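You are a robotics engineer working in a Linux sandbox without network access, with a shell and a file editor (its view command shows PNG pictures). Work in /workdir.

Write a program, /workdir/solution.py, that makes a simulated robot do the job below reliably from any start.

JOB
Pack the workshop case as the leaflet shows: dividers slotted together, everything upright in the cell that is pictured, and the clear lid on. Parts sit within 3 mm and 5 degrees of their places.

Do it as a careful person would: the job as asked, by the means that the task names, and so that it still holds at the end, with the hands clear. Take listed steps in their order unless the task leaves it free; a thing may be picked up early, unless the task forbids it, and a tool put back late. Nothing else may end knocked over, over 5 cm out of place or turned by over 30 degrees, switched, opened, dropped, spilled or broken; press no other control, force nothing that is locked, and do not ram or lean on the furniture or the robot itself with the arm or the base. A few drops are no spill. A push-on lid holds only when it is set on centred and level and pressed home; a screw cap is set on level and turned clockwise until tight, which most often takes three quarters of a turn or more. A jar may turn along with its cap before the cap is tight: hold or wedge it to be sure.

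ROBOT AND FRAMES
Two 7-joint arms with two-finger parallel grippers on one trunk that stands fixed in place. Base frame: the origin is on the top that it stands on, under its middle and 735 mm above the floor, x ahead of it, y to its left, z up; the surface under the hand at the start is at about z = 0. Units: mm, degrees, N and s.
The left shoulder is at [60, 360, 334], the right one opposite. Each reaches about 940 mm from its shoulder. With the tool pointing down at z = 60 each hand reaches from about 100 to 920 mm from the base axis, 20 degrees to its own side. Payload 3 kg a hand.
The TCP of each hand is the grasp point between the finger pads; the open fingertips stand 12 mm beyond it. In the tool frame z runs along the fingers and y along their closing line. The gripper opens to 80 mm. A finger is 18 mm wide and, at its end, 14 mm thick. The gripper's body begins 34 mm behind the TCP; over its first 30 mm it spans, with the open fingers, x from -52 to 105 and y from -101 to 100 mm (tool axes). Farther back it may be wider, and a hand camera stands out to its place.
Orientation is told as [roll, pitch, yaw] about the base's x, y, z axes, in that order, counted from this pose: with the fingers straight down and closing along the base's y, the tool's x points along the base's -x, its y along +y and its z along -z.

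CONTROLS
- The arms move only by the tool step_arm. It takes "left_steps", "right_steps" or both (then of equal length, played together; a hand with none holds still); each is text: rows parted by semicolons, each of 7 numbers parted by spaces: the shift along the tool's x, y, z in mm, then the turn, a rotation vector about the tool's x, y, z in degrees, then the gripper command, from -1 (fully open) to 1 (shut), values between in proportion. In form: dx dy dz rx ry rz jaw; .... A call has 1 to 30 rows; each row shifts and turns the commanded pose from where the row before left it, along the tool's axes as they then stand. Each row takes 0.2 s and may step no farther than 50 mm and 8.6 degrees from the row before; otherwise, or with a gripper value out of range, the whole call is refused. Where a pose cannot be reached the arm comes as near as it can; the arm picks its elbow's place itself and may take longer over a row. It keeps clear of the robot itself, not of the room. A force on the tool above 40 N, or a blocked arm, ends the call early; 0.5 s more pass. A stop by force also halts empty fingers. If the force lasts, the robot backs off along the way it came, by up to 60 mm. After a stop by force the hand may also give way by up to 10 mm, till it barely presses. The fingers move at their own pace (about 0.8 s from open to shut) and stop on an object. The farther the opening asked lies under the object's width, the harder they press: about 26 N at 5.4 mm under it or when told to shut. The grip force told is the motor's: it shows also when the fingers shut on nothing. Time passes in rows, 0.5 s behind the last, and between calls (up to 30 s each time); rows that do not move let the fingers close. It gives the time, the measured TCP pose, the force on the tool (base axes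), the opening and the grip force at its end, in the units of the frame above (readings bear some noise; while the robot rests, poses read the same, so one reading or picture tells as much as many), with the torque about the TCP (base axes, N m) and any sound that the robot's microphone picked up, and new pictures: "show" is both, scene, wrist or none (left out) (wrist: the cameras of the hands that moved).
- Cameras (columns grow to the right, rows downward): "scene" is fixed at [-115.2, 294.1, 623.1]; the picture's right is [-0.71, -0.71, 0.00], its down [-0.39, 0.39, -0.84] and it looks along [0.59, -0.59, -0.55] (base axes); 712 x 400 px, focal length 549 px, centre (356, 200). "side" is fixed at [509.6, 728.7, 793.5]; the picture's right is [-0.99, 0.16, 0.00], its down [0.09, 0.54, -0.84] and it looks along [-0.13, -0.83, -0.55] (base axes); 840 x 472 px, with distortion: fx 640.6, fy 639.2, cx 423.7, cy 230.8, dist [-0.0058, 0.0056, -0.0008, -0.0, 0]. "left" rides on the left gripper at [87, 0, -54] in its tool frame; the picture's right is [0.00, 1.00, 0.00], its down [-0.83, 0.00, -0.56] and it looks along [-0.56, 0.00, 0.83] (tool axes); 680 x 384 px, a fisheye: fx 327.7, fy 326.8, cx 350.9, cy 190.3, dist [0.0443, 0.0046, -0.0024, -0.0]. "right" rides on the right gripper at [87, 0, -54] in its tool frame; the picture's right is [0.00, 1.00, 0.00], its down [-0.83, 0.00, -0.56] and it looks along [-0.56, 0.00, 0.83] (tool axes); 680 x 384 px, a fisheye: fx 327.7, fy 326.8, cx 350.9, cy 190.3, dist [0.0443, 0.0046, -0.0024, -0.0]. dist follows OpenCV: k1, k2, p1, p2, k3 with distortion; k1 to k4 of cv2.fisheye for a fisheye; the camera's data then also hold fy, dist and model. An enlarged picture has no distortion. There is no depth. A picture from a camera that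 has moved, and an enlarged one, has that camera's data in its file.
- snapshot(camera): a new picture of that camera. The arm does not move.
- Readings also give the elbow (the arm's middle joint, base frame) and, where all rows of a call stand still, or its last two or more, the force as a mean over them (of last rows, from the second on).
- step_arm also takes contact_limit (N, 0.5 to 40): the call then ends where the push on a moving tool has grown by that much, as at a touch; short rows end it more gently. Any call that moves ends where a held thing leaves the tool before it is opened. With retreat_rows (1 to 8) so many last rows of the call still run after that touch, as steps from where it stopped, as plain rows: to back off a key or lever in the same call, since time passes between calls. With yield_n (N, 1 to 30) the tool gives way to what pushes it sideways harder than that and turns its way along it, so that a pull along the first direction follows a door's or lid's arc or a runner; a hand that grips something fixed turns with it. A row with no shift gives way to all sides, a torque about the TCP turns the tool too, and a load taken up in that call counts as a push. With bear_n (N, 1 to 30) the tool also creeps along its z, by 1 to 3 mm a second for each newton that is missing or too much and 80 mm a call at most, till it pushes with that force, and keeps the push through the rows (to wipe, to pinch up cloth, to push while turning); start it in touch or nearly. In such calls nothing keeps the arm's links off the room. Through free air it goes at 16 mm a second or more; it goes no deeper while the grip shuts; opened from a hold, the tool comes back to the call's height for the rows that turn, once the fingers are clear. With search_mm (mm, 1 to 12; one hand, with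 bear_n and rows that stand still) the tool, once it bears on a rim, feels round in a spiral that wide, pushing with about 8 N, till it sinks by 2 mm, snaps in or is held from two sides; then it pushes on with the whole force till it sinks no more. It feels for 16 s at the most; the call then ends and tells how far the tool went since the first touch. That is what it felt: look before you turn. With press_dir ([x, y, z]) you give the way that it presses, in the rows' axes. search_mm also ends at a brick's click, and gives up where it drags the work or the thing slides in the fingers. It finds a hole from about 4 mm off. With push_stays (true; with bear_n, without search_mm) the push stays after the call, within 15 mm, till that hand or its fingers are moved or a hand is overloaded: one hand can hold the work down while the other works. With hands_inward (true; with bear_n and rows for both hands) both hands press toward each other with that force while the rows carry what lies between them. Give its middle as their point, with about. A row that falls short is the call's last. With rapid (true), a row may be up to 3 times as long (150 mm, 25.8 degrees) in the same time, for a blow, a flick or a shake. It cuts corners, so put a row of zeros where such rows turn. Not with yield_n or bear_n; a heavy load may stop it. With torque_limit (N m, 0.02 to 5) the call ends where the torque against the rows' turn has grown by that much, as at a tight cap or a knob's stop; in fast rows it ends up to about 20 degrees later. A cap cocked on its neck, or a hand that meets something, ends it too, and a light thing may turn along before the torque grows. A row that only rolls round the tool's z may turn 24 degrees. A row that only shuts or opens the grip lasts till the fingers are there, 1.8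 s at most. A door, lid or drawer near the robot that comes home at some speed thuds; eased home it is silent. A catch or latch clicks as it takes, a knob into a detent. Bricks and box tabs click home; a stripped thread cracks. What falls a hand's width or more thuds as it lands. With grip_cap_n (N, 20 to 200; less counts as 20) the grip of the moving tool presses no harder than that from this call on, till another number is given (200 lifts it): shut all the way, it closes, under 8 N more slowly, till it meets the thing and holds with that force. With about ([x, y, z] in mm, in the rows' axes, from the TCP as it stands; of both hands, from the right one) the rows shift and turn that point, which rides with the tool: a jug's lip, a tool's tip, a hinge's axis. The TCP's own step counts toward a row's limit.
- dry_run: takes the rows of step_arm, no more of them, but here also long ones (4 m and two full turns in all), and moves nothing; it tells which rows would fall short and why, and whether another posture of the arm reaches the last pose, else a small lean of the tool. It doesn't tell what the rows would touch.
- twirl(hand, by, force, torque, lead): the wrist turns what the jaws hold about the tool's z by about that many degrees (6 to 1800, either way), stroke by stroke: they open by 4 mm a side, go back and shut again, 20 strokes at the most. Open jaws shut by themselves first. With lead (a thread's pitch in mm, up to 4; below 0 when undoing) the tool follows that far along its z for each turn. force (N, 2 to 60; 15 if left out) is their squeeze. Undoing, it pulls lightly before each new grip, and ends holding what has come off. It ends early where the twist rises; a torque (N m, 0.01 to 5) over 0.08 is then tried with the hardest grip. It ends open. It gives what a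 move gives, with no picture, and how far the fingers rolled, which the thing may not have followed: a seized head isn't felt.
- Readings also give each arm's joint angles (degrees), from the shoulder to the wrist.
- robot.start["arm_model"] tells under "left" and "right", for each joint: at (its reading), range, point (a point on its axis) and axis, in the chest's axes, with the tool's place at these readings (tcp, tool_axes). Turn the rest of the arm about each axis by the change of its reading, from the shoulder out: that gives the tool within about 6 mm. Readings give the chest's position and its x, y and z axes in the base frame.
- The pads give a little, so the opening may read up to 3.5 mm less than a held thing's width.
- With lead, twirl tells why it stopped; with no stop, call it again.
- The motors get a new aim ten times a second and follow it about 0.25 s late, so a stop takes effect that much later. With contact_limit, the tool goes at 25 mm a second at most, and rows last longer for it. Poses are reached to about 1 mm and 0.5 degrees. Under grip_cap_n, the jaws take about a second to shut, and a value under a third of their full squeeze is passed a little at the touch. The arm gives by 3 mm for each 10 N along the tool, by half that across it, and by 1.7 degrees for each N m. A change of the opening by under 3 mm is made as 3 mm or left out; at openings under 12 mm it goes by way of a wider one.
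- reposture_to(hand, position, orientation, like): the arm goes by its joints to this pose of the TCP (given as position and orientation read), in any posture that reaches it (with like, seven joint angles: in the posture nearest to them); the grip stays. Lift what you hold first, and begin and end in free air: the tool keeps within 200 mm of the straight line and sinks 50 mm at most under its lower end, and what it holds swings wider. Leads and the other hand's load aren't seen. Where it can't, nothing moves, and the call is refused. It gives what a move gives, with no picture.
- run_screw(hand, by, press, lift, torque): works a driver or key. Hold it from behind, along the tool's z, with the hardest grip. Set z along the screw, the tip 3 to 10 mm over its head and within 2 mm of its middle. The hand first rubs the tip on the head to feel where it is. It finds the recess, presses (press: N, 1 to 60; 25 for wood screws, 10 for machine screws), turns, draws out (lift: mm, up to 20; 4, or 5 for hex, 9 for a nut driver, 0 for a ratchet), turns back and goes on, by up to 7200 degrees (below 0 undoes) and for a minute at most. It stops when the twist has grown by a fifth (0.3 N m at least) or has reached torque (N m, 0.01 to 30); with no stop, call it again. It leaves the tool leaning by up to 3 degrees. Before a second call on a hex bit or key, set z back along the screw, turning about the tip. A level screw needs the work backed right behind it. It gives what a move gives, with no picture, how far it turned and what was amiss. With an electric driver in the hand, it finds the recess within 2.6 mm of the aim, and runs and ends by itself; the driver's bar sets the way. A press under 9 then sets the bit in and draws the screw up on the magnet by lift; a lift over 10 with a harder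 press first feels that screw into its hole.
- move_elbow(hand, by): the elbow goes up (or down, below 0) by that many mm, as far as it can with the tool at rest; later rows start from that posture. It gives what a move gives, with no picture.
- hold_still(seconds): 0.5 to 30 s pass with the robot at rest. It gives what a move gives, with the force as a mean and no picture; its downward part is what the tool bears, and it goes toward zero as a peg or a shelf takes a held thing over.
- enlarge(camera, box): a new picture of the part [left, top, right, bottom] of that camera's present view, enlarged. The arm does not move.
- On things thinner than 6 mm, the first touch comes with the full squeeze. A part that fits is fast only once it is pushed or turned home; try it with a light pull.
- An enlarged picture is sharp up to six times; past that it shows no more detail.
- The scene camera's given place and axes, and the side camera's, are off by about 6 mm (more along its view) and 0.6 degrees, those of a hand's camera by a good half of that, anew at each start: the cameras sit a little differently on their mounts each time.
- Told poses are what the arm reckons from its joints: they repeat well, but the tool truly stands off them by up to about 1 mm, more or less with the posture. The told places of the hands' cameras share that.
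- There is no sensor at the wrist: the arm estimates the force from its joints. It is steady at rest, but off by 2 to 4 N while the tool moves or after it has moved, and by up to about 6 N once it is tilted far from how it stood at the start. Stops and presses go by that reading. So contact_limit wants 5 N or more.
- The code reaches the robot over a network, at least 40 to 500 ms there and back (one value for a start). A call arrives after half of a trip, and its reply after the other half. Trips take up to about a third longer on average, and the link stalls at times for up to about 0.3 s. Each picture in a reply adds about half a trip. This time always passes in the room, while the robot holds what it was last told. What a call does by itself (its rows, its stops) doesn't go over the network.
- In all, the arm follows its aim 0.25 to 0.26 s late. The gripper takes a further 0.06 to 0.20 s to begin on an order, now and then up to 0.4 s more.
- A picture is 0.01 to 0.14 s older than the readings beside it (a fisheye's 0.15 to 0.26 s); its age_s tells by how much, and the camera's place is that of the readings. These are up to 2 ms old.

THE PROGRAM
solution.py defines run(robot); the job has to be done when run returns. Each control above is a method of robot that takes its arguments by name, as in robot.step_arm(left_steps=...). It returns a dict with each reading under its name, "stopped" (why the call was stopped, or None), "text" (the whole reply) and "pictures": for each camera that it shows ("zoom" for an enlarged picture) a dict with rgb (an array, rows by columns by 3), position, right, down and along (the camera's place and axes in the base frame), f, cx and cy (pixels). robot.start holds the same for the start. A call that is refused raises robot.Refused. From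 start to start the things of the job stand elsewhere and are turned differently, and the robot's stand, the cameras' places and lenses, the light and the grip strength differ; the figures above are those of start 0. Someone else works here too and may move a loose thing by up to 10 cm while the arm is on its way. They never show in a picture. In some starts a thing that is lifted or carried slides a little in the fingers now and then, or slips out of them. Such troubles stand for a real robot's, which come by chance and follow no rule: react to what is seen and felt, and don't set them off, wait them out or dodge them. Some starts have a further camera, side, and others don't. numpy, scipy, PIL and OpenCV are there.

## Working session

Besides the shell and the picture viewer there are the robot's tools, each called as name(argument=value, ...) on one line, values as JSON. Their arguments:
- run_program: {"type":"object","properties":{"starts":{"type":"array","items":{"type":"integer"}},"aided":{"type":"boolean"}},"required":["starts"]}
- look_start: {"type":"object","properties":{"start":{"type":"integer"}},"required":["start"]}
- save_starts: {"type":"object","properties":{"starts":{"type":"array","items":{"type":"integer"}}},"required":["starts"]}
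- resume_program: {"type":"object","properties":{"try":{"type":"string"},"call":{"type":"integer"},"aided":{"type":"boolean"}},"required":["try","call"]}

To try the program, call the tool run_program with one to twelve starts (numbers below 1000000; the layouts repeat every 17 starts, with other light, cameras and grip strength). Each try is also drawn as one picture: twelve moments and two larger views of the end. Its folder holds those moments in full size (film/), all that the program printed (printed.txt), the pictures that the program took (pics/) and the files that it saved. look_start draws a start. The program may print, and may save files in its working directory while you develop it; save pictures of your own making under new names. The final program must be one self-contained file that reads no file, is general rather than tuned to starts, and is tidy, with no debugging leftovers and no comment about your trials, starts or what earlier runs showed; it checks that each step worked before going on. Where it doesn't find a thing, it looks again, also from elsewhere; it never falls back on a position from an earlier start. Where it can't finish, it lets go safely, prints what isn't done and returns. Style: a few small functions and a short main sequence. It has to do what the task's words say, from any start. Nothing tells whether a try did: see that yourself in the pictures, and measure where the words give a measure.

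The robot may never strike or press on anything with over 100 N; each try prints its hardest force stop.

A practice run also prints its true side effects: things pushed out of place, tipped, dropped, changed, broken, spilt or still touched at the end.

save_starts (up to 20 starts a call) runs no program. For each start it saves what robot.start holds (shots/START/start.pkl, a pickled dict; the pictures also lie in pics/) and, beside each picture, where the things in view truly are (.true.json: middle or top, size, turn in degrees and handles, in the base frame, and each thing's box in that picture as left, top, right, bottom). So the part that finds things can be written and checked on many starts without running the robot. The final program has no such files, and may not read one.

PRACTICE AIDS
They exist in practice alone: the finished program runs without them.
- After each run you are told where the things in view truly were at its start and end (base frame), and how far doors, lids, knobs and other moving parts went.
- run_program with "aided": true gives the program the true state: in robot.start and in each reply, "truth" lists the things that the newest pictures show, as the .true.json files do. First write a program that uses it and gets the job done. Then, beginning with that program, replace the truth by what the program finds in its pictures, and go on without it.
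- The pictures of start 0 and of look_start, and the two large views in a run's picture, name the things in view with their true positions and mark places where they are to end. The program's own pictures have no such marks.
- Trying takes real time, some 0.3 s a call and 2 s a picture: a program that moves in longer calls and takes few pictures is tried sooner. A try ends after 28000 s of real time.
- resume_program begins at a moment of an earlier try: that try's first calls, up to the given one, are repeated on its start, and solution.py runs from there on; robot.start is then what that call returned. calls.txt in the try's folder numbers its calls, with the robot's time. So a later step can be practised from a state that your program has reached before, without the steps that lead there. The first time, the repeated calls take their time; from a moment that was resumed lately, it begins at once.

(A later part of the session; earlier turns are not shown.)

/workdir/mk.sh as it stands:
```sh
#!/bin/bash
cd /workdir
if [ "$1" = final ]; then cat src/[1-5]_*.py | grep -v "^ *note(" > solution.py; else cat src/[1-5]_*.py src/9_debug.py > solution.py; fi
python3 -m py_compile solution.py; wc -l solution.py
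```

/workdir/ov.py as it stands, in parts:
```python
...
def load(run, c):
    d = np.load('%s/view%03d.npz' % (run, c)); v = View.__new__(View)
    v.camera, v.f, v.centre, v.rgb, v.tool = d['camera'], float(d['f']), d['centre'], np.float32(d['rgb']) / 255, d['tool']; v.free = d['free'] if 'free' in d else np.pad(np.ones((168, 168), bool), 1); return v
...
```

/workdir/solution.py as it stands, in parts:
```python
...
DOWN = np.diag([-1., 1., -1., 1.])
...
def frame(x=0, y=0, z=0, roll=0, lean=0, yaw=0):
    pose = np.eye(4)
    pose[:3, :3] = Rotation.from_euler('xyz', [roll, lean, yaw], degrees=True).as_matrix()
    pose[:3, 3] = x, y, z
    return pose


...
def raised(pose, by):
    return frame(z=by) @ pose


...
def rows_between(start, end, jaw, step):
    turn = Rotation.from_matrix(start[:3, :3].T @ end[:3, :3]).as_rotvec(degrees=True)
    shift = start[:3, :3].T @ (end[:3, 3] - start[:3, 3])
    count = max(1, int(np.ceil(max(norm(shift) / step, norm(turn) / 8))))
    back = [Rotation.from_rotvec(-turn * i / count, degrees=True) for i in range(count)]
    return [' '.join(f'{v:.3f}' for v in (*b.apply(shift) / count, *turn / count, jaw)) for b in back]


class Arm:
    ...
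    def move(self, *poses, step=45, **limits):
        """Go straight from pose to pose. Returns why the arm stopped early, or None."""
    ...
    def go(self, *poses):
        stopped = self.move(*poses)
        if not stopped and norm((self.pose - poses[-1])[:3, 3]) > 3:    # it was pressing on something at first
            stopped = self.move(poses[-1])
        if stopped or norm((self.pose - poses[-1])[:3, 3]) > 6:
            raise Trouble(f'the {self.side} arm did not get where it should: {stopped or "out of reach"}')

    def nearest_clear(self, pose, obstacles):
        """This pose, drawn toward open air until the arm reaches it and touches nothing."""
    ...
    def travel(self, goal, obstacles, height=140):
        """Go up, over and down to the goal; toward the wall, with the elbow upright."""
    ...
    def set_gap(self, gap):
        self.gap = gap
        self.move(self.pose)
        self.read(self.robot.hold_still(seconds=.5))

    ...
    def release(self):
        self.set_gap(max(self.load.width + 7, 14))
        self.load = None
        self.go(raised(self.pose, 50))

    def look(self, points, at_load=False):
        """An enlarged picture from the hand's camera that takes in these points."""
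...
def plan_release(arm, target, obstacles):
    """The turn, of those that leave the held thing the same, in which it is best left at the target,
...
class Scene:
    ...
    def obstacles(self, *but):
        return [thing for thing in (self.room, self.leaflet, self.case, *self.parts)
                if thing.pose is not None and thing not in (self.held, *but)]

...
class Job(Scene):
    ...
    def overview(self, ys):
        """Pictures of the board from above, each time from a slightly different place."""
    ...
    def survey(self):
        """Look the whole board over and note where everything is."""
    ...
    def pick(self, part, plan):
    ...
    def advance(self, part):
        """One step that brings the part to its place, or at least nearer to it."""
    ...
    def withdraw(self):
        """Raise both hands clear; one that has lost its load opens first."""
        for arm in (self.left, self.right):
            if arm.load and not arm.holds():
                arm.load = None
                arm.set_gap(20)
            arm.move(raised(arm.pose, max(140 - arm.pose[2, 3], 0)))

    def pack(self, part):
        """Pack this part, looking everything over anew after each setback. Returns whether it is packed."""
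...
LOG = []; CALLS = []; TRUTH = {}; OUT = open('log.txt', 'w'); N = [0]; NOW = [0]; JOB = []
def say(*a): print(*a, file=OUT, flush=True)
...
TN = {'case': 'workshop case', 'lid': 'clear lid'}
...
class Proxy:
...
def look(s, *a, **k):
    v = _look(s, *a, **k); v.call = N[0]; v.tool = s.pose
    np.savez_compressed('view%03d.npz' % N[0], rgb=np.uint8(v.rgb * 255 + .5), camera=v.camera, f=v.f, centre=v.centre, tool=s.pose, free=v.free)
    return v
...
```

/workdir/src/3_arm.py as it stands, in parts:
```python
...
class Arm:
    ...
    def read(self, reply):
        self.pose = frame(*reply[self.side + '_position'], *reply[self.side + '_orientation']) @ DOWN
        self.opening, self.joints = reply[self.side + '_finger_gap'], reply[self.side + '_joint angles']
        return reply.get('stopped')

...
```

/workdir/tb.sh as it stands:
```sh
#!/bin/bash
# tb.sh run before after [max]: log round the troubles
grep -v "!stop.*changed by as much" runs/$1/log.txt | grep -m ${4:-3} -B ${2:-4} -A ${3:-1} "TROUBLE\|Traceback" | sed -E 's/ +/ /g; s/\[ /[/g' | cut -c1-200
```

```bash
cd /workdir; for s in 7 11; do echo "== $s"; ./tb.sh 027_start$s 7 9 3; done; echo == 1;  ./tb.sh 027_start1 5 6 1; echo == 8; ./tb.sh 027_start8 7 3 2; grep -h "elbow\|leant" runs/027*/log.txt | cut -c1-150
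```

```text
== 7
 fit 202 case [305.02 -370.16 42.1 0.03 0.02 -90.07] d [0.04 -0.07 0.1 0.03 0.02 -0.03] sup 0.82 score 0.00 TRUE [305.0, -370.0] top 42.0 yaw -90.0 tilt 0
 fit 202 yellow cube [333.48 -342.65 60.37 0.1 -0.14 -0.01] d [0.44 -0.45 0.25 0.08 -0.1 -0.08] sup 0.97 score 0.00 TRUE [333.0, -342.0] top 60.0 yaw -90.0 tilt 0
 note result [0.44 0.44 0.06 0.33]
pick [call 202 t 314] green cube right yaw -0 lean 16 off [0. 0. 0.02] twist 0 gap 62
 fit 205 green cube [242.43 -550.46 53.78 -0.07 -0.02 89.64] d [-1.12 -0.99 -0.23 -0.08 0. 0.12] sup 0.88 score 0.00 TRUE [242.0, -550.0] top 54.0 yaw -90.0 tilt 0
put_in [call 210 t 327] right green cube gap 49.6 yaw -0 drop 16.0
 !stop call 211 stopped in row 9 (right hand): the held thing left the tool; the commanded pose is now the measured one
 TROUBLE call 211 the right arm did not get where it should: stopped in row 9 (right hand): the held thing left the tool; the commanded pose is now the measured one
survey [call 215 t 333]
 note lost green cube True
 leaflet [543. -372. 0.]; case [304.7 -369.8 -90. ]; green cu [242.4 -550.5 89.6]; blue cub [490.2 -632.8 -0.4]; pin tub [408. -632.3 0. ]; timer [326.5 -550.4 -90.2]; red roll [408.6 -550.6 0. ]; mag
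pick [call 224 t 344] green cube right yaw -0 lean 16 off [0. 0. 0.02] twist 0 gap 62
 fit 227 green cube [245.54 -550.48 53.8 -0.07 -0.02 89.63] d [-0. -3.1 0.02 -0. -0. -0.02] sup 0.00 score 0.00 TRUE [337.0, -395.0] top 102.0 yaw -86.0 tilt 42
 fit 227 green cube [245.59 -550.44 53.76 0. 0.01 89.54] d [-0.24 1.83 -0.01 0. 0.01 7.53] sup 0.00 score 0.00 TRUE [337.0, -395.0] top 102.0 yaw -86.0 tilt 42
 TROUBLE call 227 the green cube is not where it was looked for
survey [call 229 t 359]
 note lost green cube True
 leaflet [543. -372. 0.]; case [304.7 -369.5 -90. ]; green cu [242.4 -550.5 89.6]; blue cub [490.8 -632.8 89.6]; pin tub [407.9 -632. 0. ]; timer [326.4 -550.3 -90.1]; red roll [408.5 -550.5 0. ]; mag
pick [call 238 t 370] green cube right yaw -0 lean 16 off [0. 0. 0.02] twist 0 gap 62
 fit 241 green cube [245.27 -550.39 53.8 -0.07 -0.01 91.41] d [0.08 -2.83 0.02 -0. 0. 1.77] sup 0.00 score 0.00 TRUE [337.0, -395.0] top 102.0 yaw -86.0 tilt 42
 fit 241 green cube [245.22 -545.55 53.75 0. -0.01 91.59] d [0.31 3.2 -0.02 0. -0.01 -5.69] sup 0.00 score 0.00 TRUE [337.0, -395.0] top 102.0 yaw -86.0 tilt 42
 TROUBLE call 241 the green cube is not where it was looked for
survey [call 243 t 384]
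 note lost green cube False
 note result [-8.97 9.56 -4.63 1.47]
 leaflet [543. -372. 0.]; case [304.8 -369.5 -90. ]; green cu [342.3 -388.5 -94.7]; blue cub [491. -632.9 -0.3]; pin tub [408. -632.3 0. ]; timer [326.3 -550.5 -90.1]; red roll [408.5 -550.9 0. ]; mag
pick [call 252 t 395] green cube right yaw -95 lean 28 off [8. 0. 0.82] twist 0 gap 62
 fit 255 green cube [342.89 -388.54 60.61 0.97 2.17 -100.33] d [-0.04 0.6 0. 0. 0. -5.66] sup 0.06 score 0.00 TRUE [337.0, -395.0] top 102.0 yaw -86.0 tilt 42
 fit 255 green cube [346.04 -396.01 60.62 -0.01 -0.01 -90.86] d [-2.53 -0.12 0.03 -0.01 -0.01 -3.82] sup 0.22 score 0.52 TRUE [337.0, -395.0] top 102.0 yaw -86.0 tilt 42
 TROUBLE call 255 the green cube is not where it was looked for
survey [call 257 t 411]
== 11
pick [call 228 t 406] blue cube right yaw -90 lean 0 off [0. 0. -2.] twist 0 gap 62
 fit 231 blue cube [492.42 -632.53 54.22 -0.13 0.02 -0.16] d [0.93 -0.07 0.22 -0.11 -0.01 0.04] sup 1.00 score 0.00 TRUE [492.0, -632.0] top 54.0 yaw -90.0 tilt 0
set_down [call 236 t 426] right blue cube gap 49.5
pick [call 241 t 437] blue cube right yaw -90 lean 4 off [-0. -8. -1.4] twist 0 gap 62
 fit 244 blue cube [496.84 -620.29 54.27 -0.02 -0.03 -0.41] d [0.45 0.12 0.27 -0.02 -0.03 -0.08] sup 1.00 score 0.00 TRUE [497.0, -620.0] top 54.0 yaw -90.0 tilt 0
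put_in [call 249 t 449] right blue cube gap 49.5 yaw -0 drop 15.9
 !stop call 250 stopped in row 16 (right hand): the held thing left the tool; the commanded pose is now the measured one
 TROUBLE call 250 the right arm did not get where it should: stopped in row 16 (right hand): the held thing left the tool; the commanded pose is now the measured one
survey [call 252 t 455]
 leaflet [543. -371. 0.]; case [305.4 -370.9 -90.2]; blue cub [496.8 -620.3 -0.4]; pin tub [408.3 -632.3 -0. ]; timer [326.8 -550.6 -89.9]; red roll [408.5 -550.7 0. ]; magnet t [232.6 -102. 0. ]; gre
put_in [call 261 t 468] right blue cube gap 0.0 yaw -0 drop 16.0
 TROUBLE call 264 the blue cube has left the hand
survey [call 268 t 486]
 leaflet [543. -371. 0.]; case [305.6 -370.9 -90.2]; blue cub [349. -472.2 81.2]; pin tub [408.7 -632.3 0. ]; timer [326.9 -550.6 -90. ]; red roll [409. -550.6 0. ]; magnet t [232.8 -101.9 -0. ]; gree
pick [call 277 t 498] blue cube right yaw -9 lean 40 off [0. 0. 0.98] twist 0 gap 56
 fit 280 blue cube [348.23 -473.61 53.97 0.01 0. 81.17] d [-1.53 0.51 -0.06 0. 0. 0.01] sup 0.09 score 0.00 TRUE [349.0, -470.0] top 88.0 yaw -9.0 tilt 0
 fit 280 blue cube [350.5 -477.91 54. 0.02 -0. 80.94] d [0.5 -1.48 -0.03 0.02 -0. -0.22] sup 0.47 score 0.56 TRUE [349.0, -470.0] top 88.0 yaw -9.0 tilt 0
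 TROUBLE call 280 the blue cube has been moved
survey [call 282 t 515]
 leaflet [543. -371. 0.]; case [305.4 -370.8 -90.3]; blue cub [350.7 -471.2 81.4]; pin tub [408.9 -632. 0. ]; timer [327. -550.4 -89.9]; red roll [409.3 -550.4 0. ]; magnet t [232.4 -101.9 -0. ]; gree
pick [call 291 t 528] blue cube right yaw -99 lean 16 off [0. 0. 0.02] twist 0 gap 56
 fit 294 blue cube [351.98 -472.13 53.88 -0. -0.01 84.49] d [-0.75 -1.43 -0.12 0. -0.01 3.11] sup 0.06 score 0.00 TRUE [349.0, -470.0] top 88.0 yaw -9.0 tilt 0
 fit 294 blue cube [356.78 -469.5 54.02 -0. 0. 89.29] d [0.68 -0.09 0.02 -0. 0. 0.27] sup 0.09 score 0.50 TRUE [349.0, -470.0] top 88.0 yaw -9.0 tilt 0
 TROUBLE call 294 the blue cube is not where it was looked for
survey [call 296 t 544]
 leaflet [543. -371. 0.]; case [305.7 -371.1 -90.3]; blue cub [351.9 -475.8 81. ]; pin tub [409. -632.3 0. ]; timer [327.3 -550.6 -89.9]; red roll [409.3 -550.7 0. ]; magnet t [232.6 -101.7 0. ]; gree
pick [call 305 t 559] blue cube right yaw -99 lean 20 off [0. 0. 0.35] twist 0 gap 56
== 1
pick [call 343 t 563] red roll right yaw 0 lean 32 off [0. 0. 6.95] twist 0 gap 62
 fit 346 red roll [353.81 -542.91 30.3 -0.01 0.04 0. ] d [0.16 -0.41 0.09 0. 0.02 0. ] sup 0.69 score 0.00 TRUE [354.0, -542.0] top 30.0 yaw -89.0 tilt 0
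 fit 346 red roll [353.81 -542.91 30.3 0. 0.02 0. ] d [0.16 -0.41 0.09 0. 0.02 0. ] sup 0.69 score 0.90 TRUE [354.0, -542.0] top 30.0 yaw -89.0 tilt 0
put_in [call 351 t 577] right red roll gap 44.5 yaw 0 drop 27.0
 !stop call 352 stopped in row 1 (right hand): the held thing left the tool; the commanded pose is now the measured one
 TROUBLE call 352 the right arm did not get where it should: stopped in row 1 (right hand): the held thing left the tool; the commanded pose is now the measured one
survey [call 356 t 582]
 leaflet [524. -374. 5.5]; case [272.1 -363.8 -89.5]; red roll [353.4 -543. 0. ]; magnet t [171.7 -96.5 -0. ]; green ro [187.8 -626.5 0. ]; lid [409.1 -362.5 90.5]
pick [call 365 t 594] red roll right yaw 0 lean 32 off [0. 0. 6.95] twist 0 gap 62
 fit 368 red roll [353.38 -543.08 30.3 0.01 0.02 0. ] d [-0.01 -0.07 0.1 0. 0.02 0. ] sup 0.69 score 0.00 TRUE [354.0, -542.0] top 30.0 yaw -89.0 tilt 0
 fit 368 red roll [353.38 -543.08 30.3 0. 0.02 0. ] d [-0.01 -0.07 0.1 0. 0.02 0. ] sup 0.69 score 0.91 TRUE [354.0, -542.0] top 30.0 yaw -89.0 tilt 0
put_in [call 373 t 614] right red roll gap 48.7 yaw 0 drop 27.3
== 8
 note left [-0.81 0.2 26.91 0.04 0.27 -0.13] 27.26059925759106
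 fit 341 case [306.77 -371.24 41.93 -0.01 0.03 -90.52] d [-0.03 -0.32 -0.07 -0.01 0.03 -0. ] sup 0.86 score 0.00 TRUE [307.0, -372.0] top 42.0 yaw -91.0 tilt 0
 fit 341 red roll [278.45 -399.23 34.79 -0.32 0.19 -0.66] d [-0.07 -0.25 -1.13 -0.35 0.18 -0. ] sup 1.00 score 0.00 TRUE [278.0, -400.0] top 36.0 yaw -91.0 tilt 0
 note result [0.25 -0.07 -0.14 1.36]
pick [call 341 t 469] magnet tub right yaw -30 lean 20 off [0. 0. 0.35] twist 0 gap 62
 fit 344 magnet tub [231.41 -100.61 52.93 -0.03 -0. 0.01] d [-1.4 0.88 -0.02 0. -0. 0. ] sup 0.00 score 0.00 TRUE [292.0, -120.0] top 53.0 yaw -94.0 tilt 0
 fit 344 magnet tub [227.4 -98.96 52.96 0. -0. 0. ] d [1.59 1.52 0.01 0. -0. -0. ] sup 0.00 score 0.00 TRUE [292.0, -120.0] top 53.0 yaw -94.0 tilt 0
 TROUBLE call 344 the magnet tub is not where it was looked for
survey [call 346 t 476]
 leaflet [543. -371. 0.]; case [307. -371.5 -90.6]; magnet t [292. -119.9 -0. ]; green ro [242.2 -631.6 0. ]; lid [466.9 -369.6 90. ]
pick [call 355 t 488] magnet tub right yaw -0 lean 20 off [0. 0. 0.35] twist 0 gap 62
--
 fit 410 case [306.74 -370.96 42.12 0.02 0.12 -90.58] d [0.25 -0.05 0.12 0.02 0.12 0.02] sup 0.88 score 0.00 TRUE [307.0, -372.0] top 42.0 yaw -91.0 tilt 0
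 fit 415 green roll [278.74 -398.53 94.13 -0.36 -0.02 -15.26] d [0.2 0.17 -0.27 -0.11 0.17 0. ] sup 0.75 score 0.00 TRUE [279.0, -399.0] top 94.0 yaw -102.0 tilt 1
 fit 415 green roll [278.77 -398.51 94.06 -0.25 -0.03 -15.26] d [-0.48 -1.04 3.67 -0.25 -0.03 -0. ] sup 0.75 score 0.61 TRUE [279.0, -399.0] top 94.0 yaw -102.0 tilt 1
 fit 417 case [306.83 -370.91 41.88 -0.11 -0.04 -90.59] d [-0.05 0.08 -0.12 -0.11 -0.04 -0. ] sup 0.85 score 0.00 TRUE [307.0, -372.0] top 42.0 yaw -91.0 tilt 0
 fit 420 green roll [278.05 -398.1 71.73 0.36 0.06 -15.64] d [0.2 0.02 -0.11 0.17 -0.07 -0. ] sup 0.67 score 0.00 TRUE [278.0, -399.0] top 72.0 yaw -102.0 tilt 1
 fit 420 green roll [278.03 -398.12 71.78 0.29 0.07 -15.64] d [0.19 -0. -0.06 0.29 0.07 -0. ] sup 0.67 score 0.72 TRUE [278.0, -399.0] top 72.0 yaw -102.0 tilt 1
 fit 422 case [306.96 -370.82 41.87 0.01 0.11 -90.61] d [-0.09 0.13 -0.13 0.01 0.11 -0.02] sup 0.87 score 0.00 TRUE [307.0, -372.0] top 42.0 yaw -91.0 tilt 0
 TROUBLE call 425 the green roll does not go in
survey [call 427 t 565]
 leaflet [543. -371. 0.]; case [307.2 -371.6 -90.6]; green ro [241.8 -630.7 -3.2]; lid [466.5 -369.5 90.2]
put_in [call 436 t 576] right green roll gap 48.3 yaw 29 drop 5.8
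   !elbow call 17 reposture_to [73.1, -362.2, 660.1] [-1.3, -12.3, -1.3, 146.0, -1.5, 66.1, -2.0]
   !elbow call 442 reposture_to [74.1, -362.0, 660.1] [-1.7, -12.2, -1.2, 145.9, -1.1, 66.2, -2.0]
   !elbow call 17 reposture_to [74.0, -361.9, 660.0] [-1.6, -12.2, -1.1, 145.9, -1.2, 66.2, -2.1]
   !elbow call 17 reposture_to [73.9, -361.9, 659.9] [-1.5, -12.2, -1.1, 145.9, -1.4, 66.3, -1.9]
   !elbow call 17 reposture_to [73.2, -361.9, 660.0] [-1.8, -12.4, -0.8, 146.1, -1.3, 66.0, -2.1]
   !elbow call 17 reposture_to [73.0, -357.9, 660.2] [-4.6, -12.3, 1.8, 146.1, -0.6, 65.9, -2.6]
   !elbow call 310 reposture_to [73.1, -362.1, 660.0] [-1.3, -12.3, -1.4, 146.0, -1.2, 66.0, -2.1]
   !elbow call 178 reposture_to [72.9, -362.0, 659.9] [-1.3, -12.3, -1.5, 146.1, -1.3, 66.0, -2.1]
```

```bash
cd /workdir && cat ov.py; cat v/mc1.txt
```

```text
"""ov.py run out call... : views with fitted outlines"""
import sys, pickle, numpy as np, cv2, glob
exec(open('src/1_things.py').read() + open('src/2_vision.py').read())
run = glob.glob('runs/%s*' % sys.argv[1])[0]; log = pickle.load(open(run + '/log.pkl', 'rb'))
things = {t.name: t for t in [make_case()] + make_parts()}
def load(run, c):
    d = np.load('%s/view%03d.npz' % (run, c)); v = View.__new__(View)
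    v.camera, v.f, v.centre, v.rgb, v.tool = d['camera'], float(d['f']), d['centre'], np.float32(d['rgb']) / 255, d['tool']; v.free = d['free'] if 'free' in d else np.pad(np.ones((168, 168), bool), 1); return v
ims = []
for c in map(int, sys.argv[3:]):
    v = load(run, c); im = np.uint8((v.rgb / max(v.rgb.mean() * 2.2, .3)).clip(0, 1) ** .8 * 255).copy()
    for r in log:
        if r['call'] == c:
            for p in v.project(apply(r['pose'], things[r['name']].edges[:, :3]))[0]:
                if v.shows(p): cv2.circle(im, (int(p[0] + .5), int(p[1] + .5)), 1, (255, 0, 0) if r['name'] == 'case' else (0, 255, 0), -1)
    cv2.putText(im, str(c), (5, 20), 0, .7, (255, 255, 0), 2); ims.append(im)
n = 1 if len(ims) == 1 else 2 if len(ims) < 5 else 3 if len(ims) < 10 else 4
while len(ims) % n: ims.append(ims[0] * 0)
im = np.vstack([np.hstack(ims[i:i + n]) for i in range(0, len(ims), n)])
if n > 2: im = cv2.resize(im, None, fx=2.1 / n, fy=2.1 / n, interpolation=cv2.INTER_AREA)
cv2.imwrite(sys.argv[2], im[..., ::-1])
2 L 0 True ['<case to [ 311. -341.  -93.]>→-3 d0'] ['magnet  r ψ-15 θ24→-18 d0', 'green r r ψ60 θ36→27 d6', 'lid l ψ-270 θ24→-273 d0'] 37s
5 L 0 True ['<case to [ 269. -333.  -93.]>→-273 d0'] ['magnet  r ψ0 θ32→-3 d0', 'green r r ψ60 θ36→27 d6', 'lid l ψ-270 θ24→-273 d0'] 63s
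33 L 4 False ['<case to [ 257. -391.  -85.]>'] ['<case to [ 257. -391.  -85.]>', 'DIVIDER DOWN', 'FAIL case moved\n'] 0s
43 L 1 True ['<timer to [ 285. -602.  -93.]>'] ['magnet  r ψ-14 θ28→-14 d0', 'green r r ψ46 θ52→46 d13', 'lid l ψ-269 θ16→-269 d0'] 26s
54 L 0 False ['<case to [ 308. -289.  -94.]>'] ['short d r ψ0 θ16→-4 d0', 'magnet  r ψ0 θ20→ASIDE[ 294. -354.]', 'FAIL s place\nno grip brings the short divider to its place\nno grip brings the short divider to its place\n'] 69s
```

```bash
cd /workdir && python3 - <<'EOF'
import glob, re, numpy as np, pickle
for d in sorted(glob.glob('runs/02[257]*')):
    L = open(d + '/log.txt').read().split('\n'); out = []
    held = None
    for l in L:
        m = re.match(r'put_in \[call (\d+).*\] \w+ (.*?) gap ([\d.]+)', l)
        if m: held = m.group(2); k = 0; continue
        if l.startswith(('pick', 'survey', 'set_down')) or 'note left' in l or 'note rim' in l: held = None
        m = re.match(r'\s+fit (\d+) (.*?) \[(.*?)\] d \[(.*?)\] sup ([\d.]+) score ([\d.]+)', l)
        if m and held == m.group(2) and float(m.group(6)) == 0:
            v = np.array(m.group(4).split(), float)
            if np.abs(v[:3]).max() > 2 or np.abs(v[3:]).max() > 3 or float(m.group(5)) < .45: out.append('%s %s %s sup %s' % (m.group(1), held, v.round(1).tolist(), m.group(5)))
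    print(d[5:], out[:6])
for run, c in (('027_start7', 211), ('027_start11', 250), ('027_start1', 352)):
    C = pickle.load(open('runs/%s/calls.pkl' % run, 'rb'))
    for i in range(c - 3, c + 1):
        n, k, r = C[i]
        print(run, i + 1, n, r['t'], r.get('right_position'), r.get('right_finger_gap'), r.get('right_finger_force'), [l for l in r['text'].split('\n') if 'sound' in l or 'thud' in l])
EOF
python3 ov.py 027_start7 v/a.png 220 223 255 248 && python3 ov.py 027_start11 v/b.png 273 276 280 294
```

```text
022_start1 []
022_start10 ['103 short divider [0.1, -0.0, 2.2, -0.0, -0.2, 0.2] sup 0.74', '273 blue cube [-2.1, -0.6, -0.6, -0.0, -0.5, 0.5] sup 0.72']
022_start11 []
022_start12 []
022_start13 []
022_start2 []
022_start3 ['75 short divider [-0.2, 0.8, -2.1, -0.0, 0.1, -0.1] sup 0.71', '124 short divider [-0.3, -0.1, -2.4, 0.0, 0.2, 0.1] sup 0.83']
022_start4 ['91 long divider [-0.3, -0.3, -0.0, -0.0, -0.1, -0.1] sup 0.33', '175 short divider [0.7, 0.9, 2.4, -0.0, -0.2, -0.2] sup 0.79', '287 yellow cube [-3.0, 0.8, 0.2, -0.8, -0.2, -1.1] sup 0.71']
022_start5 ['264 blue cube [0.5, 0.5, 0.7, -0.6, -0.2, 1.2] sup 0.22', '278 blue cube [0.2, 0.3, 0.4, 0.0, 0.9, 0.1] sup 0.09', '292 blue cube [-0.6, 0.8, 0.8, -0.2, 0.3, 0.8] sup 0.12', '306 blue cube [2.1, 0.6, 0.7, 0.4, 0.3, -0.2] sup 0.22', '320 blue cube [-1.0, 0.6, 0.3, -0.1, 1.1, 0.6] sup 0.09', '334 blue cube [-0.0, 0.7, 0.6, -0.1, 0.6, 0.7] sup 0.12']
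022_start9 ['80 short divider [-0.0, 0.3, 2.6, 0.0, -0.2, 0.1] sup 0.90']
025_start0 ['250 blue cube [1.3, -0.7, -1.2, 0.6, 1.0, -0.9] sup 0.43', '330 timer [0.1, -0.2, -4.8, 1.1, 0.0, -0.1] sup 1.00']
025_start1 ['260 blue cube [2.5, -0.6, -0.2, -0.1, 1.0, -0.2] sup 0.56']
025_start4 ['196 yellow cube [-1.1, -2.0, -0.5, -1.2, 0.4, -1.0] sup 0.67']
025_start5 ['138 short divider [-0.1, -0.0, -2.2, 0.0, 0.2, -0.1] sup 0.86', '250 blue cube [-0.1, 0.7, 0.6, -0.2, 0.5, -0.0] sup 0.16']
027_start1 ['279 blue cube [0.5, 1.7, -4.1, -1.1, 0.2, -0.3] sup 0.60']
027_start11 ['164 pink cube [-0.2, -0.3, -0.6, 0.9, -0.3, -0.1] sup 0.20']
027_start14 []
027_start15 ['106 short divider [-0.5, 1.5, -2.2, 0.0, 0.1, 0.5] sup 0.87', '252 blue cube [-2.1, -1.0, -0.4, -0.1, -0.6, 0.5] sup 0.86']
027_start16 ['111 short divider [0.2, 0.6, 0.6, -0.0, 0.0, -0.2] sup 0.40']
027_start6 ['252 blue cube [-2.2, -0.4, -0.2, -0.1, -0.5, 0.3] sup 0.64']
027_start7 []
027_start8 []
027_start7 209 hold_still 325.5 [242.5, -549.9, 53.3] 49.6 31.9 []
027_start7 210 step_arm 326.6 [242.7, -550.5, 103.1] 49.6 31.7 []
027_start7 211 step_arm 328.8 [332.9, -397.4, 136.4] 0.0 25.4 []
027_start7 212 step_arm 329.6 [332.7, -397.3, 136.1] 0.0 25.4 []
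027_start11 248 hold_still 447.8 [497.1, -628.9, 52.6] 49.5 32.2 []
027_start11 249 step_arm 449.3 [496.6, -628.7, 102.9] 49.5 32.1 []
027_start11 250 step_arm 453.1 [342.3, -455.1, 139.4] 28.8 0.1 []
027_start11 251 step_arm 454.2 [342.5, -455.3, 139.5] 0.0 22.5 []
027_start1 350 hold_still 575.5 [353.6, -542.5, 37.8] 48.6 23.7 []
027_start1 351 step_arm 576.7 [353.9, -542.5, 87.5] 44.5 0.1 []
027_start1 352 step_arm 577.4 [354.0, -542.5, 95.1] 0.0 18.6 []
027_start1 353 step_arm 578.4 [354.0, -542.5, 95.0] 0.0 18.1 []Traceback (most recent call last):
  File "/workdir/ov.py", line 11, in <module>
    v = load(run, c); im = np.uint8((v.rgb / max(v.rgb.mean() * 2.2, .3)).clip(0, 1) ** .8 * 255).copy()
  File "/workdir/ov.py", line 7, in load
    d = np.load('%s/view%03d.npz' % (run, c)); v = View.__new__(View)
    fid = stack.enter_context(open(os.fspath(file), "rb"))
                              ~~~~^^^^^^^^^^^^^^^^^^^^^^^
FileNotFoundError: [Errno 2] No such file or directory: 'runs/027_start7/view220.npz'
```

```bash
cd /workdir && ls runs/027_start7/view2[12]* runs/027_start11/view2[5-9]* | tr '\n' ' '; python3 ov.py 027_start7 v/a.png 221 224 255 249 ; python3 ov.py 027_start11 v/b.png 274 277 280 294; python3 -c "
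import cv2,numpy as np
a=cv2.imread('v/a.png');b=cv2.imread('v/b.png');print(a.shape);cv2.imwrite('v/a.png',cv2.resize(np.hstack([a,b]),None,fx=.62,fy=.62,interpolation=cv2.INTER_AREA))"
```

```text
runs/027_start11/view255.npz runs/027_start11/view258.npz runs/027_start11/view261.npz runs/027_start11/view264.npz runs/027_start11/view271.npz runs/027_start11/view274.npz runs/027_start11/view277.npz runs/027_start11/view280.npz runs/027_start11/view285.npz runs/027_start11/view288.npz runs/027_start11/view291.npz runs/027_start11/view294.npz runs/027_start11/view299.npz runs/027_start7/view218.npz runs/027_start7/view221.npz runs/027_start7/view224.npz runs/027_start7/view227.npz (1360, 1360, 3)
```

View /workdir/v/a.png

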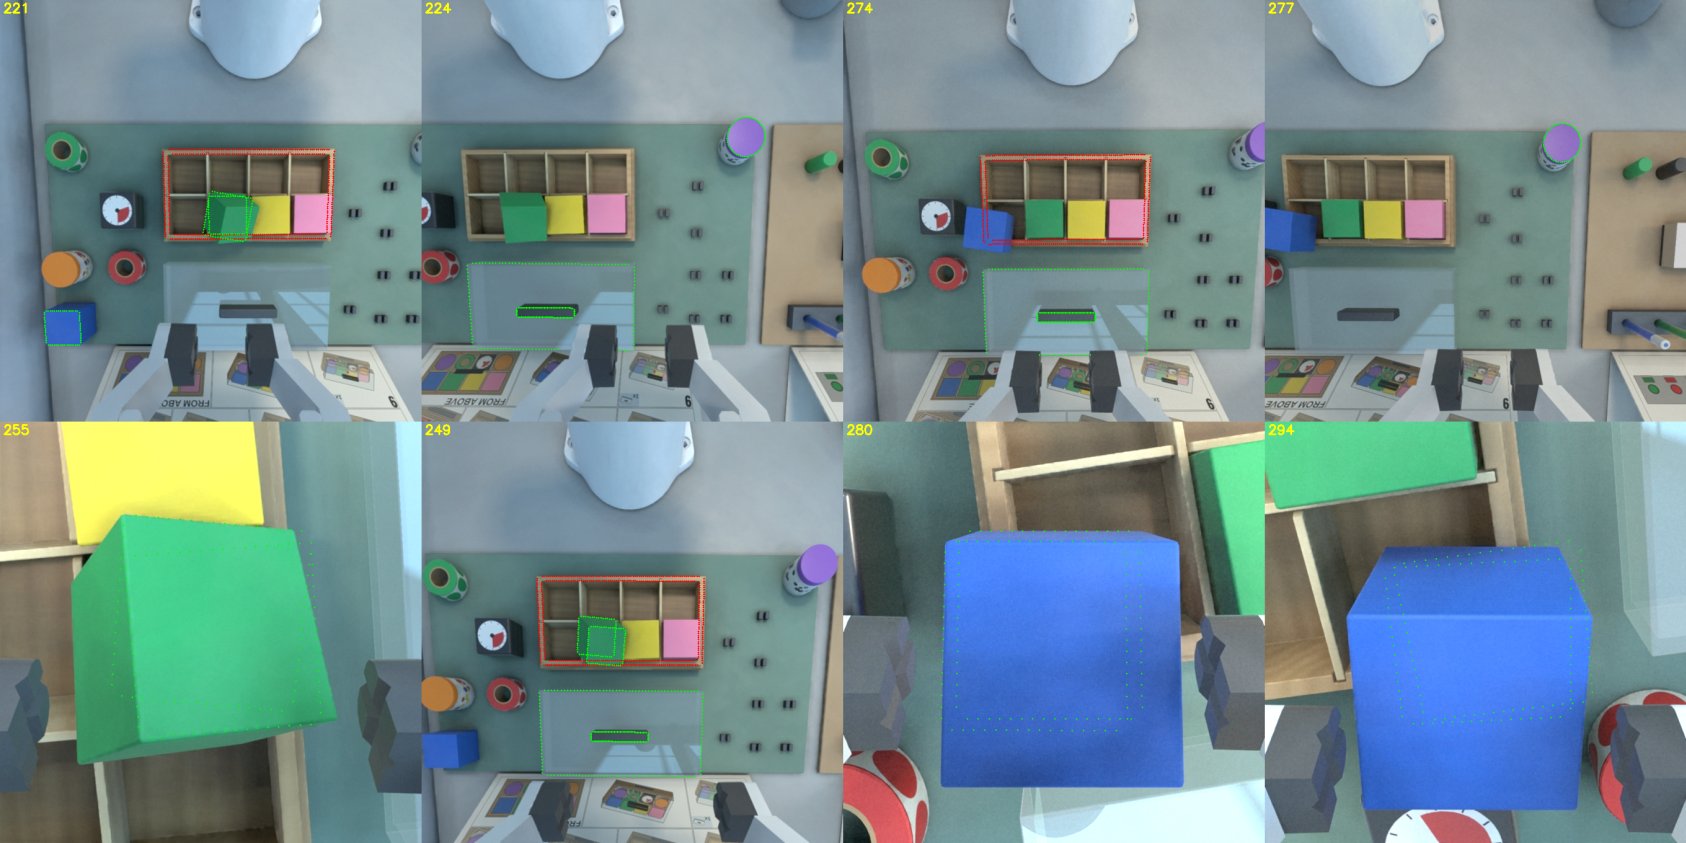

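```bash
cd /workdir && cat > v/exp_slip.py <<'EOF'

def run(robot):
    robot = Proxy(robot)
    job = Job(robot); job.survey()
    try:
        for part in [job.parts[1], job.parts[2], job.parts[3], job.lid] * 4:
            plan = job.plan(part, part.pose); arm = plan.arm
            job.pick(part, plan)
            home = raised(arm.pose, -50)
            arm.travel(frame(job.case.pose[0, 3] + 30, -370, 130) @ frame(*-home[:3, 3]) @ home, job.obstacles())
            arm.travel(raised(home, 50), job.obstacles())
            arm.go(raised(home, 20))
            arm.move(home, step=3, contact_limit=6)
            say('back', arm.pose[2, 3] - home[2, 3])
            arm.release()
    except Trouble as t:
        print(t, part.name, N[0]); job.withdraw(); job.overview([-540, -370, -200])
    pickle.dump(LOG, open('log.pkl', 'wb')); pickle.dump(CALLS, open('calls.pkl', 'wb'))
EOF
./mk.sh; cat v/exp_slip.py >> solution.py; cat v/mc1.txt
```

```text
1127 solution.py
2 L 0 True ['<case to [ 311. -341.  -93.]>→-3 d0'] ['magnet  r ψ-15 θ24→-18 d0', 'green r r ψ60 θ36→27 d6', 'lid l ψ-270 θ24→-273 d0'] 37s
5 L 0 True ['<case to [ 269. -333.  -93.]>→-273 d0'] ['magnet  r ψ0 θ32→-3 d0', 'green r r ψ60 θ36→27 d6', 'lid l ψ-270 θ24→-273 d0'] 63s
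33 L 4 False ['<case to [ 257. -391.  -85.]>'] ['<case to [ 257. -391.  -85.]>', 'DIVIDER DOWN', 'FAIL case moved\n'] 0s
43 L 1 True ['<timer to [ 285. -602.  -93.]>'] ['magnet  r ψ-14 θ28→-14 d0', 'green r r ψ46 θ52→46 d13', 'lid l ψ-269 θ16→-269 d0'] 26s
54 L 0 False ['<case to [ 308. -289.  -94.]>'] ['short d r ψ0 θ16→-4 d0', 'magnet  r ψ0 θ20→ASIDE[ 294. -354.]', 'FAIL s place\nno grip brings the short divider to its place\nno grip brings the short divider to its place\n'] 69s
86 L 1 False ['<case to [ 211. -387.  -91.]>'] ['green r r ψ46 θ52→46 d13', '<case to [ 211. -387.  -91.]>', 'FAIL brings the lid to its place\nno grip brings the lid to its place\nno grip brings the lid to its place\n'] 70s
87 L 2 False ['<case to [ 255. -373.  -91.]>→ASIDE[ 230. -548.]'] ['magnet  r ψ-14 θ32→-16 d0', 'green r r ψ46 θ44→29 d6', 'FAIL brings the lid to its place\nno grip brings the lid to its place\nno grip brings the lid to its place\n'] 60s
```

run_program(starts=[1,7,11,28], aided=true)

```text
start 1: the program ran to its end; ended at 201 s after 103 calls; force stops 0; side effects: none; picture: runs/028_start1/film.png
truly, at the start (base frame, mm): workshop case middle [250.0, -363.0, 25.0], turned -89.0 degrees; long divider middle [343.0, -197.0, 22.0], turned 1.0 degrees; short divider middle [397.0, -146.0, 22.0], turned 1.0 degrees; short divider middle [396.0, -96.0, 22.0], turned 1.0 degrees; short divider middle [262.0, -148.0, 22.0], turned 1.0 degrees; pink note cube middle [437.0, -541.0, 31.0], turned -89.0 degrees; yellow note cube middle [273.0, -625.0, 31.0], turned -89.0 degrees; green note cube middle [187.0, -544.0, 31.0], turned -89.0 degrees; blue note cube middle [438.0, -623.0, 31.0], turned -89.0 degrees; pin tub middle [355.0, -624.0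, 31.0], turned -89.0 degrees; timer middle [272.0, -543.0, 28.0], turned -89.0 degrees; magnet tub middle [171.0, -96.0, 31.0], turned -89.0 degrees; red sticker roll middle [354.0, -542.0, 19.0], turned -89.0 degrees; green sticker roll middle [188.0, -626.0, 19.0], turned -89.0 degrees; clear lid middle [410.0, -361.0, 37.0], turned -89.0 degrees; blue ink cartridge middle [487.0, 15.0, 60.0], turned -90.0 degrees
truly, at the end (base frame, mm): workshop case middle [250.0, -363.0, 25.0], turned -89.0 degrees; long divider middle [343.0, -197.0, 22.0], turned 1.0 degrees; short divider middle [397.0, -147.0, 22.0], turned 1.0 degrees; short divider middle [396.0, -97.0, 22.0], turned 1.0 degrees; short divider middle [263.0, -149.0, 22.0], turned 1.0 degrees; pink note cube middle [437.0, -541.0, 31.0], turned -89.0 degrees; yellow note cube middle [273.0, -625.0, 31.0], turned -89.0 degrees; green note cube middle [187.0, -544.0, 31.0], turned -89.0 degrees; blue note cube middle [438.0, -623.0, 31.0], turned -89.0 degrees; pin tub middle [355.0, -624.0, 31.0], turned -89.0 degrees; timer middle [272.0, -543.0, 28.0], turned -89.0 degrees; magnet tub middle [171.0, -96.0, 31.0], turned -89.0 degrees; red sticker roll middle [354.0, -542.0, 19.0], turned -89.0 degrees; green sticker roll middle [188.0, -626.0, 19.0], turned -89.0 degrees; clear lid middle [409.0, -362.0, 37.0], turned -90.0 degrees; blue ink cartridge middle [487.0, 15.0, 60.0], turned -90.0 degrees
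the left arm did not get where it should: stopped in row 2 (left hand): the held thing left the tool; the commanded pose is now the measured one lid 89

start 7: the program ran to its end; ended at 166 s after 92 calls; force stops 0; side effects: none; picture: runs/028_start7/film.png
truly, at the start (base frame, mm): workshop case middle [307.0, -370.0, 25.0], turned -90.0 degrees; long divider middle [402.0, -205.0, 22.0], turned 0.0 degrees; short divider middle [457.0, -155.0, 22.0], turned 0.0 degrees; short divider middle [457.0, -105.0, 22.0], turned 0.0 degrees; short divider middle [322.0, -155.0, 22.0], turned 0.0 degrees; pink note cube middle [492.0, -550.0, 31.0], turned -90.0 degrees; yellow note cube middle [327.0, -632.0, 31.0], turned -90.0 degrees; green note cube middle [242.0, -550.0, 31.0], turned -90.0 degrees; blue note cube middle [492.0, -632.0, 31.0], turned -90.0 degrees; pin tub middle [409.0, -632.0, 31.0], turned -90.0 degrees; timer middle [327.0, -550.0, 28.0], turned -90.0 degrees; magnet tub middle [232.0, -102.0, 31.0], turned -90.0 degrees; red sticker roll middle [409.0, -550.0, 19.0], turned -90.0 degrees; green sticker roll middle [242.0, -632.0, 19.0], turned -90.0 degrees; clear lid middle [467.0, -370.0, 37.0], turned -90.0 degrees; blue ink cartridge middle [487.0, 15.0, 60.0], turned -90.0 degrees
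truly, at the end (base frame, mm): workshop case middle [307.0, -370.0, 25.0], turned -90.0 degrees; long divider middle [402.0, -205.0, 22.0], turned 0.0 degrees; short divider middle [456.0, -155.0, 22.0], turned 0.0 degrees; short divider middle [457.0, -105.0, 22.0], turned 0.0 degrees; short divider middle [322.0, -155.0, 22.0], turned -1.0 degrees; pink note cube middle [492.0, -550.0, 31.0], turned -90.0 degrees; yellow note cube middle [327.0, -632.0, 31.0], turned -90.0 degrees; green note cube middle [242.0, -550.0, 31.0], turned -90.0 degrees; blue note cube middle [492.0, -632.0, 31.0], turned -90.0 degrees; pin tub middle [409.0, -632.0, 31.0], turned -90.0 degrees; timer middle [327.0, -550.0, 28.0], turned -90.0 degrees; magnet tub middle [232.0, -102.0, 31.0], turned -90.0 degrees; red sticker roll middle [409.0, -550.0, 19.0], turned -90.0 degrees; green sticker roll middle [242.0, -632.0, 19.0], turned -90.0 degrees; clear lid middle [467.0, -370.0, 37.0], turned -90.0 degrees; blue ink cartridge middle [487.0, 15.0, 60.0], turned -90.0 degrees
the lid has been moved lid 80

start 11: the program ran to its end; ended at 102 s after 46 calls; force stops 0; side effects: none; picture: runs/028_start11/film.png
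truly, at the start (base frame, mm): workshop case middle [307.0, -370.0, 25.0], turned -90.0 degrees; long divider middle [402.0, -205.0, 22.0], turned 0.0 degrees; short divider middle [457.0, -155.0, 22.0], turned 0.0 degrees; short divider middle [457.0, -105.0, 22.0], turned 0.0 degrees; short divider middle [322.0, -155.0, 22.0], turned 0.0 degrees; pink note cube middle [492.0, -550.0, 31.0], turned -90.0 degrees; yellow note cube middle [327.0, -632.0, 31.0], turned -90.0 degrees; green note cube middle [242.0, -550.0, 31.0], turned -90.0 degrees; blue note cube middle [492.0, -632.0, 31.0], turned -90.0 degrees; pin tub middle [409.0, -632.0, 31.0], turned -90.0 degrees; timer middle [327.0, -550.0, 28.0], turned -90.0 degrees; magnet tub middle [232.0, -102.0, 31.0], turned -90.0 degrees; red sticker roll middle [409.0, -550.0, 19.0], turned -90.0 degrees; green sticker roll middle [242.0, -632.0, 19.0], turned -90.0 degrees; clear lid middle [467.0, -370.0, 37.0], turned -90.0 degrees; blue ink cartridge middle [487.0, 15.0, 60.0], turned -90.0 degrees
truly, at the end (base frame, mm): workshop case middle [307.0, -370.0, 25.0], turned -90.0 degrees; long divider middle [402.0, -206.0, 22.0], turned 0.0 degrees; short divider middle [457.0, -155.0, 22.0], turned 0.0 degrees; short divider middle [457.0, -105.0, 22.0], turned 0.0 degrees; short divider middle [321.0, -189.0, 15.0], turned 2.0 degrees; pink note cube middle [492.0, -550.0, 31.0], turned -90.0 degrees; yellow note cube middle [327.0, -632.0, 31.0], turned -90.0 degrees; green note cube middle [242.0, -550.0, 31.0], turned -90.0 degrees; blue note cube middle [492.0, -632.0, 31.0], turned -90.0 degrees; pin tub middle [409.0, -632.0, 31.0], turned -90.0 degrees; timer middle [327.0, -550.0, 28.0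], turned -90.0 degrees; magnet tub middle [232.0, -102.0, 31.0], turned -90.0 degrees; red sticker roll middle [409.0, -550.0, 19.0], turned -90.0 degrees; green sticker roll middle [242.0, -632.0, 19.0], turned -90.0 degrees; clear lid middle [467.0, -370.0, 37.0], turned -90.0 degrees; blue ink cartridge middle [487.0, 15.0, 60.0], turned -90.0 degrees
the right arm did not get where it should: stopped in row 5 (right hand): the held thing left the tool; the commanded pose is now the measured one short divider 33

start 28: the program ran to its end; ended at 393 s after 187 calls; force stops 0; side effects: none; picture: runs/028_start28/film.png
truly, at the start (base frame, mm): workshop case middle [307.0, -370.0, 25.0], turned -90.0 degrees; long divider middle [402.0, -205.0, 22.0], turned 0.0 degrees; short divider middle [457.0, -155.0, 22.0], turned 0.0 degrees; short divider middle [457.0, -105.0, 22.0], turned 0.0 degrees; short divider middle [322.0, -155.0, 22.0], turned 0.0 degrees; pink note cube middle [492.0, -550.0, 31.0], turned -90.0 degrees; yellow note cube middle [327.0, -632.0, 31.0], turned -90.0 degrees; green note cube middle [242.0, -550.0, 31.0], turned -90.0 degrees; blue note cube middle [492.0, -632.0, 31.0], turned -90.0 degrees; pin tub middle [409.0, -632.0, 31.0], turned -90.0 degrees; timer middle [327.0, -550.0, 28.0], turned -90.0 degrees; magnet tub middle [232.0, -102.0, 31.0], turned -90.0 degrees; red sticker roll middle [409.0, -550.0, 19.0], turned -90.0 degrees; green sticker roll middle [242.0, -632.0, 19.0], turned -90.0 degrees; clear lid middle [467.0, -370.0, 37.0], turned -90.0 degrees; blue ink cartridge middle [487.0, 15.0, 60.0], turned -90.0 degrees
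truly, at the end (base frame, mm): workshop case middle [307.0, -370.0, 25.0], turned -90.0 degrees; long divider middle [402.0, -205.0, 22.0], turned 0.0 degrees; short divider middle [458.0, -141.0, 16.0], turned 0.0 degrees; short divider middle [456.0, -105.0, 22.0], turned 0.0 degrees; short divider middle [322.0, -155.0, 22.0], turned 0.0 degrees; pink note cube middle [492.0, -550.0, 31.0], turned -90.0 degrees; yellow note cube middle [327.0, -632.0, 31.0], turned -90.0 degrees; green note cube middle [242.0, -550.0, 31.0], turned -90.0 degrees; blue note cube middle [492.0, -632.0, 31.0], turned -90.0 degrees; pin tub middle [409.0, -632.0, 31.0], turned -90.0 degrees; timer middle [327.0, -550.0, 28.0], turned -90.0 degrees; magnet tub middle [232.0, -102.0, 31.0], turned -90.0 degrees; red sticker roll middle [409.0, -550.0, 19.0], turned -90.0 degrees; green sticker roll middle [242.0, -632.0, 19.0], turned -90.0 degrees; clear lid middle [467.0, -370.0, 37.0], turned -91.0 degrees; blue ink cartridge middle [487.0, 15.0, 60.0], turned -90.0 degrees
the short divider has been moved short divider 174
```

```bash
cd /workdir && grep -A3 "^pick.*lid" runs/028_start7/log.txt | cut -c1-200; grep -B1 -A1 "leaflet" runs/028_start7/log.txt | head -3 | cut -c1-600 | sed 's/.*lid/lid/'; python3 - <<'EOF'
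import pickle
C = pickle.load(open('runs/028_start11/calls.pkl','rb'))
t=[r['truth'] for n,k,r in C if r.get('truth')][-2]
t=t['things'] if isinstance(t,dict) else t
for x in t:
    if 'divider' in x['name']: print(x)
EOF
cat > v/exp_drop.py <<'EOF'

RND = np.random.default_rng()
def drop_travel(arm, goal, obstacles, lo=0., hi=1.):
    """travel, but let go on the way"""
    got = []
    old = arm.go; arm.go = lambda *p: got.extend(p)
    arm.travel(goal, obstacles); arm.go = old
    poses = arm.pose, *got
    rows = [row for a, b in zip(poses, poses[1:]) for row in rows_between(a, b, 1, 45)]
    k = int(RND.uniform(lo, hi) * len(rows)); jaw = 1 - (arm.load.width + 14) / 40
    rows = rows[:k] + [' '.join(r.split()[:6] + ['%.3f' % jaw]) for r in rows[k:k + 3]]
    say('DROP', arm.load.name, k, len(poses))
    for f in range(0, len(rows), 30): arm.read(arm.robot.step_arm(**{arm.side + '_steps': ';'.join(rows[f:f + 30])}))
    arm.set_gap(arm.load.width + 14); arm.set_gap(0)
def look_round(job, point):
    arm, views = job.right, []
    for dx, dy in ((0, -140), (-70, 0), (0, 140), (70, 0)):
        pose = frame(point[0] + dx, point[1] + dy, 250, lean=30 + dx / 5) @ DOWN
        pose = pose @ frame(*-arm.eye[:3, 3])
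        arm.travel(arm.nearest_clear(pose, job.obstacles()), job.obstacles())
        views.append(arm.look(np.array([(point[0] + x, point[1] + y, 40) for x, y in product((-R[0], R[0]), repeat=2)])))
    return views
R = [60]
def run(robot):
    robot = Proxy(robot); data = []
    job = Job(robot); job.survey()
    try:
        for i, part in enumerate(job.parts):
            if i < FIRST: job.pack(part); continue
            if i >= LAST: break
            while not job.holder: job.advance(part)
            arm = job.holder; turn, drop = plan_release(arm, job.case.pose @ part.place, job.obstacles())
            place = part.place @ turn; entry = max(part.size[2] - place[2, 3], drop)
            drop_travel(arm, raised(job.case.pose @ place, entry + 30) @ inv(arm.grip), job.obstacles(), .25, .95)
            lost = arm.pose @ arm.grip; job.withdraw(); job.surveys = 1
            wide = job.overview([-540, -370, -200])
            w = TN.get(part.name, part.name).split()
            truth = {}
            for c in CALLS[-9:]:
                if c[0] == 'enlarge':
                    t = c[2]['truth']
                    for x in (t['things'] if isinstance(t, dict) else t): truth[x['name'], tuple(x['centre'])] = x
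            known = [p.pose[:2, 3] for p in job.parts if p is not part and p.name == part.name and p.pose is not None] + [np.array(d['truth']['centre'][:2]) for d in data if d['name'] == part.name]
            t = [x for x in truth.values() if w[0] in x['name'] and w[-1] in x['name'] and all(norm(k - x['centre'][:2]) > 3 for k in known)][0]
            R[0] = 50 if part.small else 100 if i else 130
            part.pose = None
            near = look_round(job, t['centre'])
            say('LANDED', t)
            data.append(dict(name=part.name, index=i, truth=t, lost=lost, wide=[v.call for v in wide], near=[v.call for v in near], poses=[p.pose for p in job.parts], case=job.case.pose, leaflet=job.leaflet.pose, packed=len(job.packed)))
            pickle.dump(data, open('drops.pkl', 'wb'))
    except Exception: say(traceback.format_exc()); print('EXC', traceback.format_exc()[-300:])
    pickle.dump(LOG, open('log.pkl', 'wb')); pickle.dump(CALLS, open('calls.pkl', 'wb'))
EOF
./mk.sh; cat v/exp_drop.py >> solution.py; echo "FIRST, LAST = [(0, 4), (1, 4), (1, 4), (2, 4)][RND.integers(4)]" >> solution.py
```

```text
pick [call 67 t 122] lid left yaw -269 lean 24 off [ 0.    0.   -3.38] twist 0 gap 26
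calibrate [call 68 t 126] left None gap 79.9
   fit 71 case [ 305.96 -368.7    49.7    -0.01    0.01  -90.35] d [-1.35 -0.49  7.7  -0.01  0.01 -0.18] sup 0.83 score 0.00 TRUE [307.0, -370.0] top 42.0 yaw -90.0 tilt 0
   fit 74 case [ 307.44 -368.25   46.11   -1.9    -0.17  -90.31] d [-1.81  0.98  4.11 -1.9  -0.17 -0.14] sup 0.25 score 0.00 TRUE [307.0, -370.0] top 42.0 yaw -90.0 tilt 0
   note mount [ 1.12  4.69 -0.88  0.1  -0.07  0.  ] 1.2
lid [ 464.6 -370.8   91.4]
pick [call 22 t 40] short divider right yaw -0 lean 16 off [24.    0.   -1.98] twist 0 gap 15
{'name': 'long divider', 'centre': [402.0, -206.0, 22.0], 'size': [226.0, 3.0, 28.0], 'yaw': 0.0, 'tilt': 8, 'foot_top_z': [8.0, 36.0]}
{'name': 'short divider', 'centre': [457.0, -155.0, 22.0], 'size': [114.0, 3.0, 28.0], 'yaw': 0.0, 'tilt': 0, 'foot_top_z': [8.0, 36.0]}
{'name': 'short divider', 'centre': [457.0, -105.0, 22.0], 'size': [114.0, 3.0, 28.0], 'yaw': 0.0, 'tilt': 0, 'foot_top_z': [8.0, 36.0]}
{'name': 'short divider', 'centre': [321.0, -189.0, 15.0], 'size': [114.0, 3.0, 28.0], 'yaw': 2.0, 'tilt': 64, 'foot_top_z': [7.0, 22.0]}
1127 solution.py
```

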